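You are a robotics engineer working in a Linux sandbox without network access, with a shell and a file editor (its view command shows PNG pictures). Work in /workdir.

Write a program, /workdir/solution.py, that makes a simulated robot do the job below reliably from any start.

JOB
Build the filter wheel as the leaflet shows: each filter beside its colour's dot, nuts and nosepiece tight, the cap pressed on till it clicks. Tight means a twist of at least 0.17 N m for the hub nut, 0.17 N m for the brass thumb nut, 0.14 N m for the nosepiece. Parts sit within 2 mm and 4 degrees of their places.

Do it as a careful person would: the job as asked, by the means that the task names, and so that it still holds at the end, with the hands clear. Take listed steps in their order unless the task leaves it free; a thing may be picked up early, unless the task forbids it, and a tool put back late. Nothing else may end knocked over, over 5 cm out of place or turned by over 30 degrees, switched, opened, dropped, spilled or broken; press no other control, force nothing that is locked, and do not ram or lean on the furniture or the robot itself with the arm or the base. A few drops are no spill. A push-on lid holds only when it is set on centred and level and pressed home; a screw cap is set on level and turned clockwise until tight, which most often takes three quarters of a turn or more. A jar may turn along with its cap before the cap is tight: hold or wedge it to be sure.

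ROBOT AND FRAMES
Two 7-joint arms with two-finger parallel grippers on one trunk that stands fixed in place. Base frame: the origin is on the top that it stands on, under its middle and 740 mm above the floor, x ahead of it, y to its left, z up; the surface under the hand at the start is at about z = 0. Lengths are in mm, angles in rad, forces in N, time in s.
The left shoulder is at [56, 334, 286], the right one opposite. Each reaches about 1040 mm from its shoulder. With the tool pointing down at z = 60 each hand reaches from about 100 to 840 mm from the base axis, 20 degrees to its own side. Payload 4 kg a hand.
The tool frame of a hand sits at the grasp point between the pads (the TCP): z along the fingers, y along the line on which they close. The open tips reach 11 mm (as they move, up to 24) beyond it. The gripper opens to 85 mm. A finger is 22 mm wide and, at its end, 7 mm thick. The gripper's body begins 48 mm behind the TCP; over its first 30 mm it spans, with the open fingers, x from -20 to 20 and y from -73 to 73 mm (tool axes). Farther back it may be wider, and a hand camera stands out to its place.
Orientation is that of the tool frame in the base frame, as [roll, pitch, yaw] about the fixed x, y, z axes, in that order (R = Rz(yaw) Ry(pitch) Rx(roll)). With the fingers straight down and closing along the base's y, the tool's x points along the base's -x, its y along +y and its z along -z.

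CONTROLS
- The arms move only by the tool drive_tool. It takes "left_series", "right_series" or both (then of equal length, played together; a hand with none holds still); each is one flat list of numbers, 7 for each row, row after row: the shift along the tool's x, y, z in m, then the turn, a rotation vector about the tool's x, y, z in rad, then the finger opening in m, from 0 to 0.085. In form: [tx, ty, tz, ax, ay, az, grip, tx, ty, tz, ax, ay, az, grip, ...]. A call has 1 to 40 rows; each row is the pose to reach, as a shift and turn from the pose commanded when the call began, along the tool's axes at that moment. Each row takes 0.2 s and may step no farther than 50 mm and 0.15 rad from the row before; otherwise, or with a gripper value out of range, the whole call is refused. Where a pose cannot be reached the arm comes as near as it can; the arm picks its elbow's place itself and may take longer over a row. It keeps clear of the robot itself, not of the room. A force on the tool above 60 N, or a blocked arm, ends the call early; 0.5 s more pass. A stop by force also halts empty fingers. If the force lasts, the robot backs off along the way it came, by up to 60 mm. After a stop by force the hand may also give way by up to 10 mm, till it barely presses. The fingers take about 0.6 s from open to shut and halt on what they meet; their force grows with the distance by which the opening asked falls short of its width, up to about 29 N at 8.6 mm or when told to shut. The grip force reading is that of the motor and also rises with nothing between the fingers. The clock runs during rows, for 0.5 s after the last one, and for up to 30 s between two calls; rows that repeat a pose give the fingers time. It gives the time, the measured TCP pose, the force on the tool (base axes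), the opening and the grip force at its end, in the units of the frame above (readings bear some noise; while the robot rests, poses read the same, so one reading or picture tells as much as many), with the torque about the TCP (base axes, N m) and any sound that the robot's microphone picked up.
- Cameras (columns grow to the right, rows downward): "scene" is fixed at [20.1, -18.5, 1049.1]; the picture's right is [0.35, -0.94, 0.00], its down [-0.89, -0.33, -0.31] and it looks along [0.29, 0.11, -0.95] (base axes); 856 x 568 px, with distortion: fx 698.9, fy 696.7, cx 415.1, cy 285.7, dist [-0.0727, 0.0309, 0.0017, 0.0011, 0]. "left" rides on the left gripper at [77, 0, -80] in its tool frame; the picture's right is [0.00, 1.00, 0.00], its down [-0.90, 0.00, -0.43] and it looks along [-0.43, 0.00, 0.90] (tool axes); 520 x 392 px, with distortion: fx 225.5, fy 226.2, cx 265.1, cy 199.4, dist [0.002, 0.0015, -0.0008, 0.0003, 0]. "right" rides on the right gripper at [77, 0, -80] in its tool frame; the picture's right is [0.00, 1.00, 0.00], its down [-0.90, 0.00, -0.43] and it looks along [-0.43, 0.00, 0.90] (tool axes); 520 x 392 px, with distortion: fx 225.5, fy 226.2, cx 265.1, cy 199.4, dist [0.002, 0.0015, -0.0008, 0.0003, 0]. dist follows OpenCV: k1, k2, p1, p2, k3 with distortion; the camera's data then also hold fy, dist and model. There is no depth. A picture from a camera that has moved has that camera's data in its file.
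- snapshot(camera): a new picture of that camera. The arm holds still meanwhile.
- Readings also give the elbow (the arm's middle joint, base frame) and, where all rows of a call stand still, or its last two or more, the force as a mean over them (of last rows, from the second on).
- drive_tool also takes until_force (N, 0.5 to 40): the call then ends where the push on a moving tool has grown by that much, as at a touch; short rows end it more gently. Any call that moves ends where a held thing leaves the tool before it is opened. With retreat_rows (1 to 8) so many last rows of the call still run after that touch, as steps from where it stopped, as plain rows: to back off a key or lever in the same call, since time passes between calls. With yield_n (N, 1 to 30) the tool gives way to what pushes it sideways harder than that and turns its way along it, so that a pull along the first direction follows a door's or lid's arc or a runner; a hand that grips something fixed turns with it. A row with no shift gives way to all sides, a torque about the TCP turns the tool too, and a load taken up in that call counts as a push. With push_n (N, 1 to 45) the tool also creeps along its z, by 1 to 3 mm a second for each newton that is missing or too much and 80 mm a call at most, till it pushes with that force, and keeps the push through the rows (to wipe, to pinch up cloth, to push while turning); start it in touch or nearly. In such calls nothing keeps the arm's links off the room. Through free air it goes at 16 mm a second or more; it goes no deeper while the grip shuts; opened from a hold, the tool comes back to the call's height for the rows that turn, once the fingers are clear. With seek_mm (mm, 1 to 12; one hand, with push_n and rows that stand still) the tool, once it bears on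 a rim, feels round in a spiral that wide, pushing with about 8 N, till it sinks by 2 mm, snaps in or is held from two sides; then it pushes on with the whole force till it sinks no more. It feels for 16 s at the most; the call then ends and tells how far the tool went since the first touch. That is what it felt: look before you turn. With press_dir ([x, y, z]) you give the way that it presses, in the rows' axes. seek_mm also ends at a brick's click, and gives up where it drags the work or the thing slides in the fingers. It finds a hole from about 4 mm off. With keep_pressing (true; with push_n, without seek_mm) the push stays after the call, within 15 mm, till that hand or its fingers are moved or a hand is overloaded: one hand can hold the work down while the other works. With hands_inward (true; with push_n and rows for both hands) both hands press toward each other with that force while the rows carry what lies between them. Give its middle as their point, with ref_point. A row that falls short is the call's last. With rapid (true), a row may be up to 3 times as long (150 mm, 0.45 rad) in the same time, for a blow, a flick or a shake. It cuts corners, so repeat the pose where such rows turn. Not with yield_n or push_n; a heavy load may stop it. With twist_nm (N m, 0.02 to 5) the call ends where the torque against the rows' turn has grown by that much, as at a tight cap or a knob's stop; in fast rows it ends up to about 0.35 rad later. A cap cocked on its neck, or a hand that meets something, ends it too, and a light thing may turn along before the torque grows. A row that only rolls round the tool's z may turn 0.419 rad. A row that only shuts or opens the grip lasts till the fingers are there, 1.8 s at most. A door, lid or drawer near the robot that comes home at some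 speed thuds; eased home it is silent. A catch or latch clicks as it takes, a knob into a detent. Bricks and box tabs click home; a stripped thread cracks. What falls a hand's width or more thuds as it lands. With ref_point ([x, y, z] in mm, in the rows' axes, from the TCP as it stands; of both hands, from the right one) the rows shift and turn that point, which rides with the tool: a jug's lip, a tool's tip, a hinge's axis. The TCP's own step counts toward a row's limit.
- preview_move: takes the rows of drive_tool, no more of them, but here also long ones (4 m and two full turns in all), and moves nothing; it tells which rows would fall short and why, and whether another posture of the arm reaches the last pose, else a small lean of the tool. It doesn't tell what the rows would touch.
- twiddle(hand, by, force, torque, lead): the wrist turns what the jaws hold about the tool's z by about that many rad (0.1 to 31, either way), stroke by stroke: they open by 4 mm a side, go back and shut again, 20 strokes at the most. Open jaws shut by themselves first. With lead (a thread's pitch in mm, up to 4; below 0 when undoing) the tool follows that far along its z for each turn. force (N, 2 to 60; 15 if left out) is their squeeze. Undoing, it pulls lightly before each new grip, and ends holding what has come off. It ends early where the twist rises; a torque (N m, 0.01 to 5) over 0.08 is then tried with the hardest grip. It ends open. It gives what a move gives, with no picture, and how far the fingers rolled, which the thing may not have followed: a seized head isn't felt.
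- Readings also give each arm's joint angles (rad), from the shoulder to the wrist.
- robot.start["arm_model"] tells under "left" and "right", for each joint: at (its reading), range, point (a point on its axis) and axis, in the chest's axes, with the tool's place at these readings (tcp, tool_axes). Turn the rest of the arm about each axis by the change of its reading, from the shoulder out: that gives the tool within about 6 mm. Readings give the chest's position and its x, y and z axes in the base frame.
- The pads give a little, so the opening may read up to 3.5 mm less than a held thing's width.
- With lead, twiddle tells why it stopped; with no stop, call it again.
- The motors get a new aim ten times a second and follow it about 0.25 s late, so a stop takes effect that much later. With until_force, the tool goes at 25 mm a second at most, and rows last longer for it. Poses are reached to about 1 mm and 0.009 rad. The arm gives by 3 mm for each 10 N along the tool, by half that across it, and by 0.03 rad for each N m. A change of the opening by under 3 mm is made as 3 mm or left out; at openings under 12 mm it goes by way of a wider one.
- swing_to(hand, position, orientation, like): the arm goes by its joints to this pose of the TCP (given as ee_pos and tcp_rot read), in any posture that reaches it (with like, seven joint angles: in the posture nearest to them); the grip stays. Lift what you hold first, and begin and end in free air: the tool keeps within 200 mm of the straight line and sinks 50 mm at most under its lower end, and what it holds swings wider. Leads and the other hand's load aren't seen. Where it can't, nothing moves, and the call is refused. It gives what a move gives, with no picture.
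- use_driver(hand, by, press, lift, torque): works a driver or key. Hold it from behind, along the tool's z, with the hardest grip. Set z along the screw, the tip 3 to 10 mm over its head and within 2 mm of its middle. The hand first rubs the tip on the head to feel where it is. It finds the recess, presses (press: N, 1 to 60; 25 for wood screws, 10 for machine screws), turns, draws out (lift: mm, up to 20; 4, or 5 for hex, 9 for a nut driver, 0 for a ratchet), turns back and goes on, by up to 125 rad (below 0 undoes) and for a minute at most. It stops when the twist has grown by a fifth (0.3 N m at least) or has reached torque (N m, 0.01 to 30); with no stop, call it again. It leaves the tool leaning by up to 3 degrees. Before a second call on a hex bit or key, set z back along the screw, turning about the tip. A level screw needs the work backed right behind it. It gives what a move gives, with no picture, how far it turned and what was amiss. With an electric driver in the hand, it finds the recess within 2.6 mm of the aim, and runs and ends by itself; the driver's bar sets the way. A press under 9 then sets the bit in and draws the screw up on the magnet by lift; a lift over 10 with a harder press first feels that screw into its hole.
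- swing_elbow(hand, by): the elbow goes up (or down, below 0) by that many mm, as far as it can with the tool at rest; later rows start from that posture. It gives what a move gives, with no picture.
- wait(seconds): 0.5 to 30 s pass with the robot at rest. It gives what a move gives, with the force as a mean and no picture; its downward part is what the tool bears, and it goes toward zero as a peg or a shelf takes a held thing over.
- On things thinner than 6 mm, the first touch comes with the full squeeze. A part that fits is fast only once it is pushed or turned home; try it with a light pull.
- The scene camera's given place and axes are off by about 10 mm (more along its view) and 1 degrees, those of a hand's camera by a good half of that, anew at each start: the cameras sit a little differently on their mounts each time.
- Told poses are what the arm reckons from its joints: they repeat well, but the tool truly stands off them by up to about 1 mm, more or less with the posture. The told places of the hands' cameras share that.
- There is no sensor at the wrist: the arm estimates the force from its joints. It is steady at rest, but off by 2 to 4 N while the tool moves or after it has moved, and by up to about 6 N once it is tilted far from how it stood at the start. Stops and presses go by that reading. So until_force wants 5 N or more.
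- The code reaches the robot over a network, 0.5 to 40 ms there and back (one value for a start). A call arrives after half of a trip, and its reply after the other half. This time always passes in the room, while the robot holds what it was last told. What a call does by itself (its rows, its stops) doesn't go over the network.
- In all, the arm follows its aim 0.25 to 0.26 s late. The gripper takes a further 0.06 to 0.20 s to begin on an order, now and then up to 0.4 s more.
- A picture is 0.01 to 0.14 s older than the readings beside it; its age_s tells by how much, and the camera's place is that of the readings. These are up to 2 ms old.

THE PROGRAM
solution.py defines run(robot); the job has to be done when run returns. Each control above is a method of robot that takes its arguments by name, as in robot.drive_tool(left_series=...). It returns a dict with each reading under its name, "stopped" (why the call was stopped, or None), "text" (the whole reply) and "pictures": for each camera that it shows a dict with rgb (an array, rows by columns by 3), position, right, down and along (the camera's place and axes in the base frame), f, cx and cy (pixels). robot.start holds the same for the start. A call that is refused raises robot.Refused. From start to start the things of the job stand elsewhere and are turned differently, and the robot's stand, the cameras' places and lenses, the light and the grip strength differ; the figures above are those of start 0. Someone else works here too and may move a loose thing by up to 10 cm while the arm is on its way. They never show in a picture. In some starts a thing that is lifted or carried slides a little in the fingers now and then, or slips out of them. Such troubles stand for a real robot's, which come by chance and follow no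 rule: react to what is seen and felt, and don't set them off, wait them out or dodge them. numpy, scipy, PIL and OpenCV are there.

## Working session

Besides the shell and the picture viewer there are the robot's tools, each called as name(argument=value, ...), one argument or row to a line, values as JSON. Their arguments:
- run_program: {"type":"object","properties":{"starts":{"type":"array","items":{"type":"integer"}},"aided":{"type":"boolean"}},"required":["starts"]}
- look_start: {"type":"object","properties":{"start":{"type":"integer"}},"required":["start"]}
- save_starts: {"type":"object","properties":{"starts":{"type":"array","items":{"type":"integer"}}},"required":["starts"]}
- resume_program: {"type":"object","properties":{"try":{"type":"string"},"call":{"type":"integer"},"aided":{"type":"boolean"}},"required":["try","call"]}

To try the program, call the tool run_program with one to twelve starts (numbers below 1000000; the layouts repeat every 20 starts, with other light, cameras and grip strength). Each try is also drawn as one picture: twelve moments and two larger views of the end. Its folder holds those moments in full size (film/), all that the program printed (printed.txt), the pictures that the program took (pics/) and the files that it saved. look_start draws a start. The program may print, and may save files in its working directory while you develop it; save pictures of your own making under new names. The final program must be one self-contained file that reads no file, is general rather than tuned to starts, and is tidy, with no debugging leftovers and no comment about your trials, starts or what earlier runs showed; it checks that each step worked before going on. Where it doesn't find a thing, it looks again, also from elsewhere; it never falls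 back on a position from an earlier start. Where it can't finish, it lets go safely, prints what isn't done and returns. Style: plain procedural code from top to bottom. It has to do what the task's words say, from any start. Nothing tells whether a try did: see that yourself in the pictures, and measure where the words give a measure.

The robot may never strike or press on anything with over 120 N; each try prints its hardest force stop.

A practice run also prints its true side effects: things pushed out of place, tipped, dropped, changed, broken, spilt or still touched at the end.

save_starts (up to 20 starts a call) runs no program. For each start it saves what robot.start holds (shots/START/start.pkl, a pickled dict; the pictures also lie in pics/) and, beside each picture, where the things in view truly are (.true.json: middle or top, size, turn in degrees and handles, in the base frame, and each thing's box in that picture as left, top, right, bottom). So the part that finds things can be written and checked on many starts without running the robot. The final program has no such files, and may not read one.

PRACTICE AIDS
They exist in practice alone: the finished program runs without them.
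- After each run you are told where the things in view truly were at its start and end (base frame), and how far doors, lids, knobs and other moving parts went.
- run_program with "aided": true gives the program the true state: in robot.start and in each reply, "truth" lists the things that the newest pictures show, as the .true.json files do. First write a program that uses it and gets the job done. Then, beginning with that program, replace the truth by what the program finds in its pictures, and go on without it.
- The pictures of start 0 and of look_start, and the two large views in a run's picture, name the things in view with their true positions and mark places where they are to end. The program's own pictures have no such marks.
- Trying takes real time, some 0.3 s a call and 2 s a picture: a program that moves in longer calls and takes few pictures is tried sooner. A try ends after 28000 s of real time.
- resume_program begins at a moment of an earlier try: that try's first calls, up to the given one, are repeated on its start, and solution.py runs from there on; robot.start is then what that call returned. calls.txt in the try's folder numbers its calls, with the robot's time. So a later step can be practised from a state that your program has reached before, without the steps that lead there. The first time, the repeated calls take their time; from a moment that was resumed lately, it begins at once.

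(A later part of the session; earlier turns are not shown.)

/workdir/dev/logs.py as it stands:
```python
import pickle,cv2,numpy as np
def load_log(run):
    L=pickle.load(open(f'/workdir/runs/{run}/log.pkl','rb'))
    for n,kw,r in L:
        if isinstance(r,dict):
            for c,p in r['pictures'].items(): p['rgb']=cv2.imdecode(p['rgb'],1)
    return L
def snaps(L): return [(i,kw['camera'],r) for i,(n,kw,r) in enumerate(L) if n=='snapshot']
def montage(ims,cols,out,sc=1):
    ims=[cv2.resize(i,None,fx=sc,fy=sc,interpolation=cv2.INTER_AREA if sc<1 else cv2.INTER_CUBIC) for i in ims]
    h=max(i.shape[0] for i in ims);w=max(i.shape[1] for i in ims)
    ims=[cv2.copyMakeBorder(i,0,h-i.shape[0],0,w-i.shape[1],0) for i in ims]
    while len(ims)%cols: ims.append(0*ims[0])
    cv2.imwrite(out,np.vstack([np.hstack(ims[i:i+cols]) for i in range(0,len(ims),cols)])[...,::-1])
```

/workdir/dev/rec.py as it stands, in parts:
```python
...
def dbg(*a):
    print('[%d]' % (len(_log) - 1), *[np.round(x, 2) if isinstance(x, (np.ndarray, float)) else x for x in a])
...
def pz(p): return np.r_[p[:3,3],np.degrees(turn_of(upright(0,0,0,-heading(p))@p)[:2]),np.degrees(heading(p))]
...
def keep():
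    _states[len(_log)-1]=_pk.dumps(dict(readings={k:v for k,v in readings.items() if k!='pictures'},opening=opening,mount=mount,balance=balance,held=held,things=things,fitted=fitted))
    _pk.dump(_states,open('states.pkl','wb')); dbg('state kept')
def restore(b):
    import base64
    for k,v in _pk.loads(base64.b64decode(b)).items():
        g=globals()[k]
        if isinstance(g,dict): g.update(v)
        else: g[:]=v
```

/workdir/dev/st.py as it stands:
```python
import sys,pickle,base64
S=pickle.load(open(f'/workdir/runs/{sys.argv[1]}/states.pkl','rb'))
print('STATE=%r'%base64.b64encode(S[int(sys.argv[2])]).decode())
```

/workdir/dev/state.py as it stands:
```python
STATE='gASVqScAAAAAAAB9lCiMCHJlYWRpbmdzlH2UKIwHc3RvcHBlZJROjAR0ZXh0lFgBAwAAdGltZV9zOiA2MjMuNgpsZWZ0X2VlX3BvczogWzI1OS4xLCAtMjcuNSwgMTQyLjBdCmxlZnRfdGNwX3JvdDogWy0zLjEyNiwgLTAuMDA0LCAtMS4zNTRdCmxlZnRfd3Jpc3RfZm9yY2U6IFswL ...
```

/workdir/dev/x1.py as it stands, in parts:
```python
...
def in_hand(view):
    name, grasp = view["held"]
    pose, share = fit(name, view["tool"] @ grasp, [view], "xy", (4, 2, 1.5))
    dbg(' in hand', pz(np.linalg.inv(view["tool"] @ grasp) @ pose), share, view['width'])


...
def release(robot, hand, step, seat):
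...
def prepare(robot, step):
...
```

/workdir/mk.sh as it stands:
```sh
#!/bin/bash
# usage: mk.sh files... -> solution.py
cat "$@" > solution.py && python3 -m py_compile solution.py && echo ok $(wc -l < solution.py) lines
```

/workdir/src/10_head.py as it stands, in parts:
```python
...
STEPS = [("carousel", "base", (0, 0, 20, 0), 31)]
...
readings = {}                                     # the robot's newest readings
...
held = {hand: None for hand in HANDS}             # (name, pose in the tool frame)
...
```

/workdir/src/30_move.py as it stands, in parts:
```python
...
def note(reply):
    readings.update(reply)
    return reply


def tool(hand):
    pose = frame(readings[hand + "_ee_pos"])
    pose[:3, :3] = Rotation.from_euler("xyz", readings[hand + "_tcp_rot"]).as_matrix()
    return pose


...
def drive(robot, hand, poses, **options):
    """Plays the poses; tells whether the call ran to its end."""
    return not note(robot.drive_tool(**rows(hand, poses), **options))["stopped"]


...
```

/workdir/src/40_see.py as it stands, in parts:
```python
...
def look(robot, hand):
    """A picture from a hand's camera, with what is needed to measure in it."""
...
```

```bash
cd /workdir && grep -v "align" runs/012_start34/printed.txt | cut -c1-170
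```

```text
[0] ===== cover right 1.95 -0.58 1.87
[3]  look1 [ 462.75 -220.93    0.      0.      0.    -93.34] 0.84
[5]  look2 [ 462.9  -221.02   -0.02    0.      0.    -93.32] 0.84
[6]  at [ 0.35 -0.01 -0.28  0.21 -0.29  0.09] [-0.4, 1.5, 1.3]
[8]  shut 34.0 29.7 [ 462.94 -221.28   -0.02    0.      0.    -93.45] 0.78 [0.0, 2.0, 0.6]
[10]  in hand [0.   0.   0.   0.   0.   0.01] 0.85 34.0
[13]  in hand [ 0.06  0.   -0.    0.   -0.    0.04] 0.89 34.0
[13]  ref1 [272.97 -86.1    0.     0.     0.    47.27] 0.91
[15]  in hand [ 0.05 -0.01  0.   -0.    0.   -0.01] 0.9 34.0
[15]  ref2 alone [272.81 -85.87   0.     0.     0.    47.24]
[15]  ref2 [272.96 -86.03  -0.81   0.     0.    47.27] 0.96
   #23 drive_tool t=654.2 stopped in row 14 (right hand): the force on the tool changed by as much as was asked; the commanded pose now lies on the row's line, as far alo
[23]  down [-0.04 -0.48  0.99 -0.06 -0.1   0.18] [0.8, -1.0, -1.0]
[24]  in hand [-0.15 -0.14  0.    0.   -0.    0.28] 0.89 34.0
[24] state kept
[29]  placed [ 0.21 -0.27 17.65  0.    0.    0.33] 0.93 base [272.95 -86.02  -0.27   0.     0.    47.23] 0.8
[29] state kept
[29] ===== thumb nut right 1.83 0.26 0.82
[31]  look1 [ 313.8  -291.27    0.      0.      0.      0.  ] 0.93
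[33]  look2 [ 313.68 -291.43   -0.52    0.      0.      0.  ] 0.93
[34]  at [-0.16 -0.07 -0.38 -0.09  0.17  0.1 ] [0.0, 1.1, 1.4]
[36]  shut 22.0 29.9 [ 313.33 -291.13   -0.52    0.      0.      0.  ] 0.71 [0.4, 0.5, 0.5]
[38]  in hand [-0.19 -0.1   0.    0.   -0.   -0.  ] 0.65 22.0
[40]  in hand [ 0.13 -0.04 -0.   -0.    0.   -0.  ] 0.71 22.0
[40]  ref1 [272.94 -86.36   0.     0.     0.    47.06] 0.91
[42]  in hand [ 0.12  0.01  0.    0.   -0.   -0.  ] 0.68 22.0
[42]  ref2 alone [272.7  -86.53   0.     0.     0.    47.13]
[42]  ref2 [273.02 -86.26   0.55   0.     0.    47.11] 0.95
   #50 drive_tool t=680.0 stopped in row 10 (right hand): the force on the tool changed by as much as was asked; the commanded pose now lies on the row's line, as far alo
[50]  down [ 0.4   0.07  4.93 -0.28  0.16  0.2 ] [-0.1, 0.3, 1.7]
[51]  in hand [-0.22 -0.25  0.    0.   -0.    0.  ] 0.71 22.0
[51] state kept
   #52 twiddle t=703.0 fingers rolled: 6.283 | strokes: 3
[52]  twiddled [   0.33   -0.28    5.24    0.19   -0.72 -179.37] 32.8 [0.5, 0.7, 0.4] [1.405, 0.663, 0.822, 2.004, -0.688, 0.787, -2.48]
   #54 twiddle t=736.1 fingers rolled: 6.283 | strokes: 3
[54]  twiddled [   0.24   -0.09    6.14   -0.1    -0.74 -179.71] 32.8 [0.0, 1.0, 0.5] [1.353, 0.634, 0.742, 2.005, -0.634, 0.754, -2.534]
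   #56 twiddle t=769.4 fingers rolled: 6.283 | strokes: 3
[56]  twiddled [   0.22   -0.06    6.03   -0.51   -0.55 -179.76] 32.8 [1.1, 0.7, 1.1] [1.337, 0.625, 0.723, 2.009, -0.628, 0.744, -2.538]
   #58 twiddle t=802.8 fingers rolled: 6.283 | strokes: 3
[58]  twiddled [   0.29   -0.04    5.74   -0.6    -0.87 -179.65] 34.0 [1.1, 0.7, 0.0] [1.326, 0.627, 0.712, 2.004, -0.623, 0.749, -2.541]
   #60 twiddle t=837.1 fingers rolled: 6.283 | strokes: 3
[60]  twiddled [  -1.12    0.17    5.74   -1.02   -0.63 -179.87] 32.8 [0.3, 0.5, 0.0] [1.326, 0.621, 0.714, 2.014, -0.634, 0.74, -2.531]
   #62 twiddle t=870.1 fingers rolled: 6.283 | strokes: 3
[62]  twiddled [  -0.17   -0.04    5.74   -1.17   -0.73 -179.76] 32.8 [0.6, 2.0, 0.2] [1.325, 0.625, 0.719, 2.011, -0.642, 0.749, -2.517]
   #64 twiddle t=885.1 fingers rolled: 0.489 | strokes: 2 | stopped: the twist at the wrist rose to the torque asked for
[64]  twiddled [  -0.04   -0.26    5.44   -1.28   -0.52 -157.76] 33.5 [0.9, 0.7, 0.8] [1.255, 0.6, 0.614, 2.002, -0.555, 0.721, -2.218]
[70]  placed [ 72.14  -0.21  44.77   0.     0.   -14.93] 0.79 base [273.55 -85.59   0.21   0.     0.    47.22] 0.92
[70] state kept
[70] ===== nosepiece left 3.39 1.05 5.54
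[74]  look1 [566.92 337.49   0.     0.     0.     0.  ] 0.9
[76]  look2 [566.58 336.82  -1.62   0.     0.     0.  ] 0.94
[77]  at [-0.09  0.08  0.29  0.09 -0.06  0.18] [0.4, -0.1, 1.3]
[79]  shut 30.8 29.4 [566.39 336.45  -1.62   0.     0.     0.  ] 0.78 [0.6, -0.1, 1.5]
[81]  in hand [ 0. -0.  0.  0. -0. -0.] 0.71 30.8
[83]  in hand [ 0.   -0.04  0.   -0.   -0.   -0.  ] 0.71 30.8
[83]  ref1 [272.68 -85.51  17.65   0.     0.    47.63] 0.88
[85]  in hand [ 0.01 -0.05  0.    0.   -0.    0.  ] 0.8 30.8
[85]  ref2 alone [272.64 -85.13  17.65   0.     0.    46.63]
[85]  ref2 [272.69 -85.48  17.96   0.     0.    47.59] 0.87
   #88 drive_tool t=912.4 stopped in row 8 (left hand): the force on the tool changed by as much as was asked; the commanded pose now lies on the row's line, as far along
[88]  down [-0.83 -0.8   2.62 -0.02  0.08 -0.03] [1.8, 0.5, 0.5]
[89]  in hand [-0.03  0.01  0.   -0.   -0.    0.  ] 0.8 30.8
[89] state kept
   #90 twiddle t=936.0 fingers rolled: 6.283 | strokes: 3
[90]  twiddled [  0.58   0.29   1.73   0.03   0.39 179.76] 46.8 [-2.0, 0.1, -0.4] [0.555, 0.897, -0.922, 1.581, 0.789, 1.065, 2.194]
   #92 twiddle t=970.8 fingers rolled: 6.283 | strokes: 3
[92]  twiddled [   0.83    0.48    0.94   -0.03    1.09 -179.9 ] 46.0 [-1.7, 0.9, -1.9] [0.55, 0.89, -0.913, 1.593, 0.782, 1.04, 2.196]
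   #94 twiddle t=1014.8 fingers rolled: 5.655 | strokes: 4 | stopped: the twist at the wrist rose to the torque asked for
[94]  twiddled [   0.8     0.65    0.04    1.24    0.88 -113.81] 46.0 [-0.1, -0.6, 0.5] [0.682, 0.778, -0.632, 1.611, 0.541, 0.909, 1.223]
[100]  placed [   1.15  -40.39   46.89    0.      0.   -149.52] 0.89 base [272.43 -85.92  -0.34   0.     0.    47.22] 0.88
[100] state kept
cpu 2.1
```

```bash
cd /workdir && python3 - <<'E'
exec(open('dev/logs.py').read())
L=load_log('012_start34');S=snaps(L)
want=[8,15,24,29,36,42,51,65,68,70,79,85,89,95,98,100]
montage([r['pictures'][c]['rgb'][60:360,90:440] for i,c,r in S if i in want],4,'v/a.png',1.35)
E
python3 dev/st.py 012_start34 100 > dev/state.py; cat > dev/x2.py <<'E'
def run(robot):
    restore(STATE); note(robot.start)
    step = STEPS[13]
    hand, seat = prepare(robot, step)
    keep()
    for f in (10, 18, 26, 35, 45):
        drive(robot, hand, [tool(hand)] * 8, push_n=f)
        dbg(' pushed', f, pz(np.linalg.inv(seat) @ tool(hand) @ held[hand][1]), readings[hand + '_wrist_force'])
        in_hand(look(robot, hand))
        if 'click' in readings['text']: break
    release(robot, hand, step, seat)
    keep()
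E
./mk.sh src/[1-5]*.py dev/x1.py dev/state.py dev/x2.py dev/rec.py
```

```text
ok 939 lines
```

View /workdir/v/a.png

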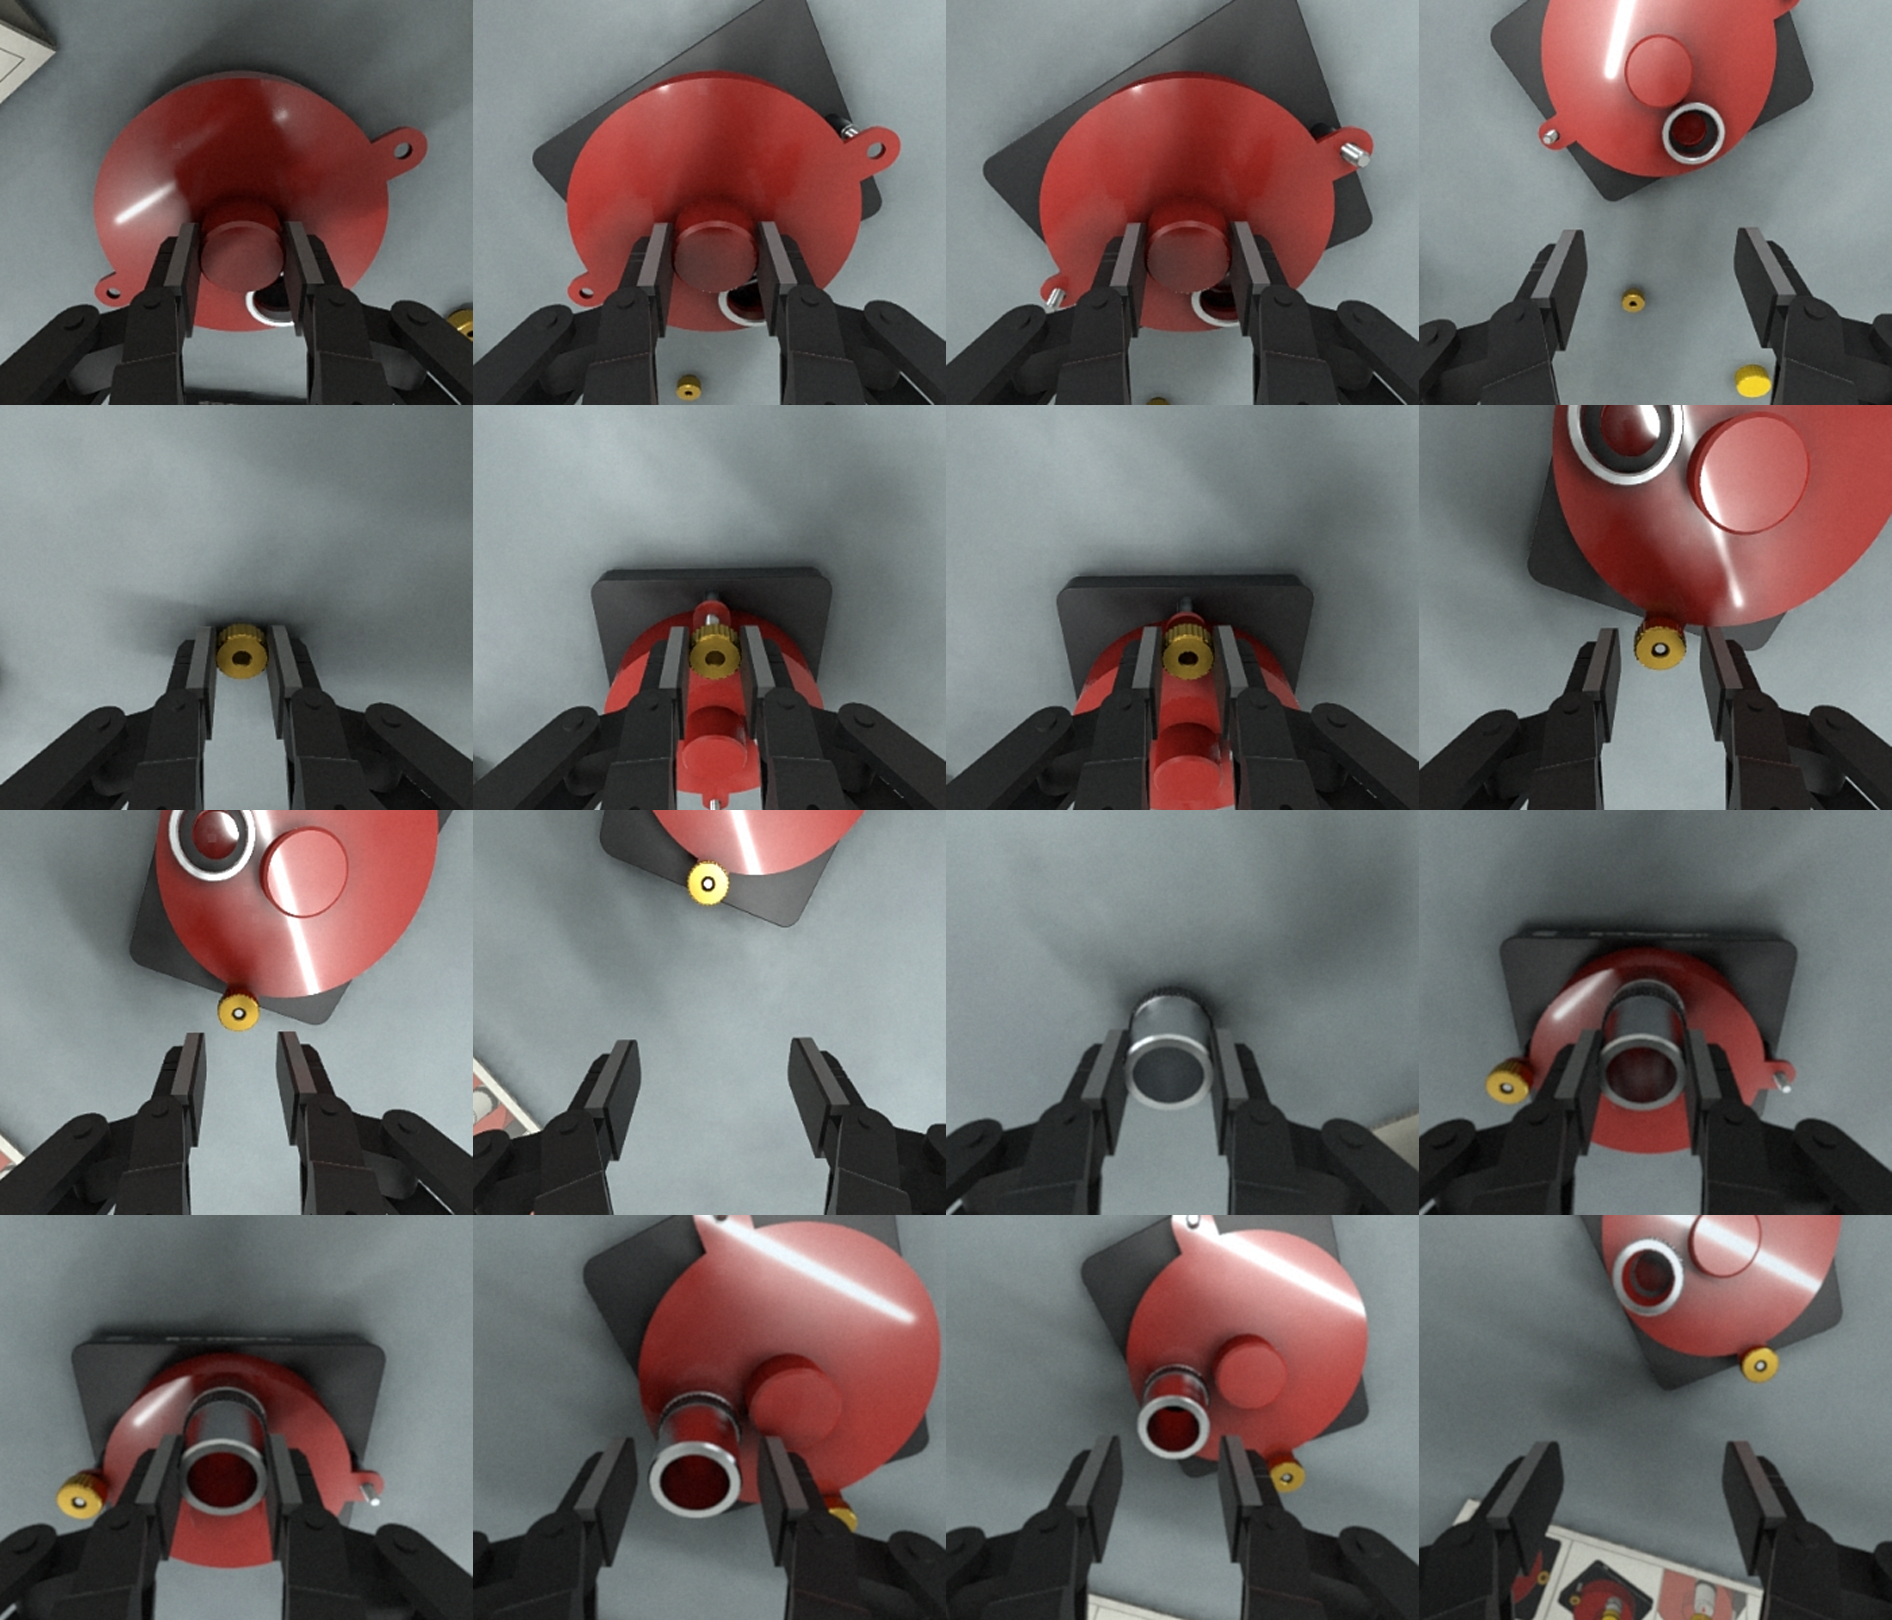

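resume_program(
  try="012_start34",
  call=409,
  aided=true,
)

```text
start 34: the program ran to its end; ended at 1059 s after 34 calls; force stops 0; side effects: none; picture: runs/013_start34/film.png
truly, at the start (base frame, mm): drive base middle [272.0, -86.0, 31.0], turned 47.0 degrees; filter carousel middle [444.0, 155.0, 9.0], turned -86.0 degrees; red filter middle [309.0, 116.0, 8.0], turned 167.0 degrees; orange filter middle [260.0, 110.0, 8.0], turned -14.0 degrees; yellow filter middle [402.0, 407.0, 8.0], turned 4.0 degrees; green filter middle [185.0, 200.0, 8.0], turned -39.0 degrees; blue filter middle [361.0, 296.0, 8.0], turned 47.0 degrees; purple filter middle [247.0, 166.0, 8.0], turned 104.0 degrees; black keeper plate middle [414.0, -477.0, 7.0], turned 177.0 degrees; red wheel cover middle [462.0, -220.0, 24.0], turned -93.0 degrees; hub nut middle [272.0, -239.0, 6.0], turned -117.0 degrees; brass thumb nut middle [313.0, -291.0, 6.0], turned 75.0 degrees; brass thumb nut middle [215.0, -417.0, 6.0], turned -154.0 degrees; nosepiece middle [567.0, 337.0, 20.0], turned 136.0 degrees; yellow dust cap middle [475.0, -370.0, 7.0], turned -99.0 degrees; filter wheel leaflet middle [654.0, 15.0, 133.0], turned -89.0 degrees
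truly, at the end (base frame, mm): drive base middle [272.0, -86.0, 31.0], turned 47.0 degrees; red filter middle [301.0, -113.0, 29.0], turned 129.0 degrees; black keeper plate middle [272.0, -86.0, 44.0], turned 46.0 degrees; red wheel cover middle [273.0, -86.0, 42.0], turned 47.0 degrees; brass thumb nut middle [322.0, -34.0, 52.0], turned 86.0 degrees; brass thumb nut middle [215.0, -417.0, 6.0], turned -154.0 degrees; nosepiece middle [302.0, -113.0, 67.0], turned 38.0 degrees; yellow dust cap middle [303.0, -113.0, 85.0], turned -57.0 degrees; filter wheel leaflet middle [654.0, 15.0, 133.0], turned -89.0 degrees
[0] ===== cap right 1.45 0.0 0.83
[4]  look1 [ 475.26 -370.69    0.      0.      0.      0.  ] 0.91
[6]  look2 [ 474.68 -370.78   -1.11    0.      0.      0.  ] 0.81
[7]  at [ 0.32 -0.08 -0.02 -0.03 -0.23  0.23] [0.7, 1.3, 0.3]
[9]  shut 37.5 29.8 [ 474.29 -370.76   -1.11    0.      0.      0.  ] 0.6 [1.4, -0.2, -0.1]
[11]  in hand [ 0.03 -0.03 -0.    0.   -0.   -0.  ] 0.52 37.5
[13]  in hand [ 0.35  0.19  0.    0.   -0.   -0.  ] 0.61 37.5
[13]  ref1 [ 303.09 -112.74   46.89    0.      0.   -102.33] 0.78
[15]  in hand [ 0.31  0.22 -0.    0.    0.    0.  ] 0.62 37.5
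[15]  ref2 alone [ 303.09 -112.74   46.89    0.      0.   -102.33]
[15]  ref2 [ 303.05 -112.78   45.87    0.      0.   -102.33] 0.83
[16]   align [-0.03  0.    0.28] [-0.11  0.23  0.06]
   #18 drive_tool t=1042.7 stopped in row 12 (right hand): the force on the tool changed by as much as was asked; the commanded pose now lies on the row's line, as far along as the tool got
[18]  down [-0.4  -0.    1.82 -0.11  0.23  0.06] [-1.4, -0.3, 1.7]
[19]  in hand [ 0.26  0.33 -0.   -0.    0.   -0.  ] 0.53 37.5
[19] state kept
[20]  pushed 10 [-0.22 -0.15  1.62 -0.11  0.11 -0.05] [-2.6, -1.3, 8.6]
[21]  in hand [ 0.33  0.3   0.   -0.    0.    0.  ] 0.53 37.5
   #22 drive_tool t=1047.1 heard: snap
[22]  pushed 18 [-0.63 -0.15  0.52  0.    0.23  0.06] [-5.6, -3.0, 19.1]
[23]  in hand [ 0.3   0.32  0.   -0.    0.    0.  ] 0.52 37.5
[24]  pushed 26 [-0.09  0.06 -1.38 -0.11  0.    0.06] [-5.2, -4.0, 25.8]
[25]  in hand [-2.5   0.12 -0.    0.   -0.    0.  ] 0.52 37.2
[26]  pushed 35 [ 1.72 -0.09 -8.48 -0.12 -0.4   0.12] [-3.7, -4.1, 30.7]
[27]  in hand [-0.43  0.05  0.   -0.   -0.    0.  ] 0.8 37.2
[28]  pushed 45 [  2.88   0.11 -14.38   0.28  -0.63   0.23] [-5.3, -3.1, 44.0]
[29]  in hand [ 1.89 -1.58  0.   -0.    0.   -0.  ] 0.31 37.2
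   #30 drive_tool t=1056.0 heard: pop
[34]  placed [  0.59 -40.26  77.15   0.     0.     1.04] 0.69 base [273.37 -86.45  -0.39   0.     0.    46.8 ] 0.67
[34] state kept
cpu 0.7
```

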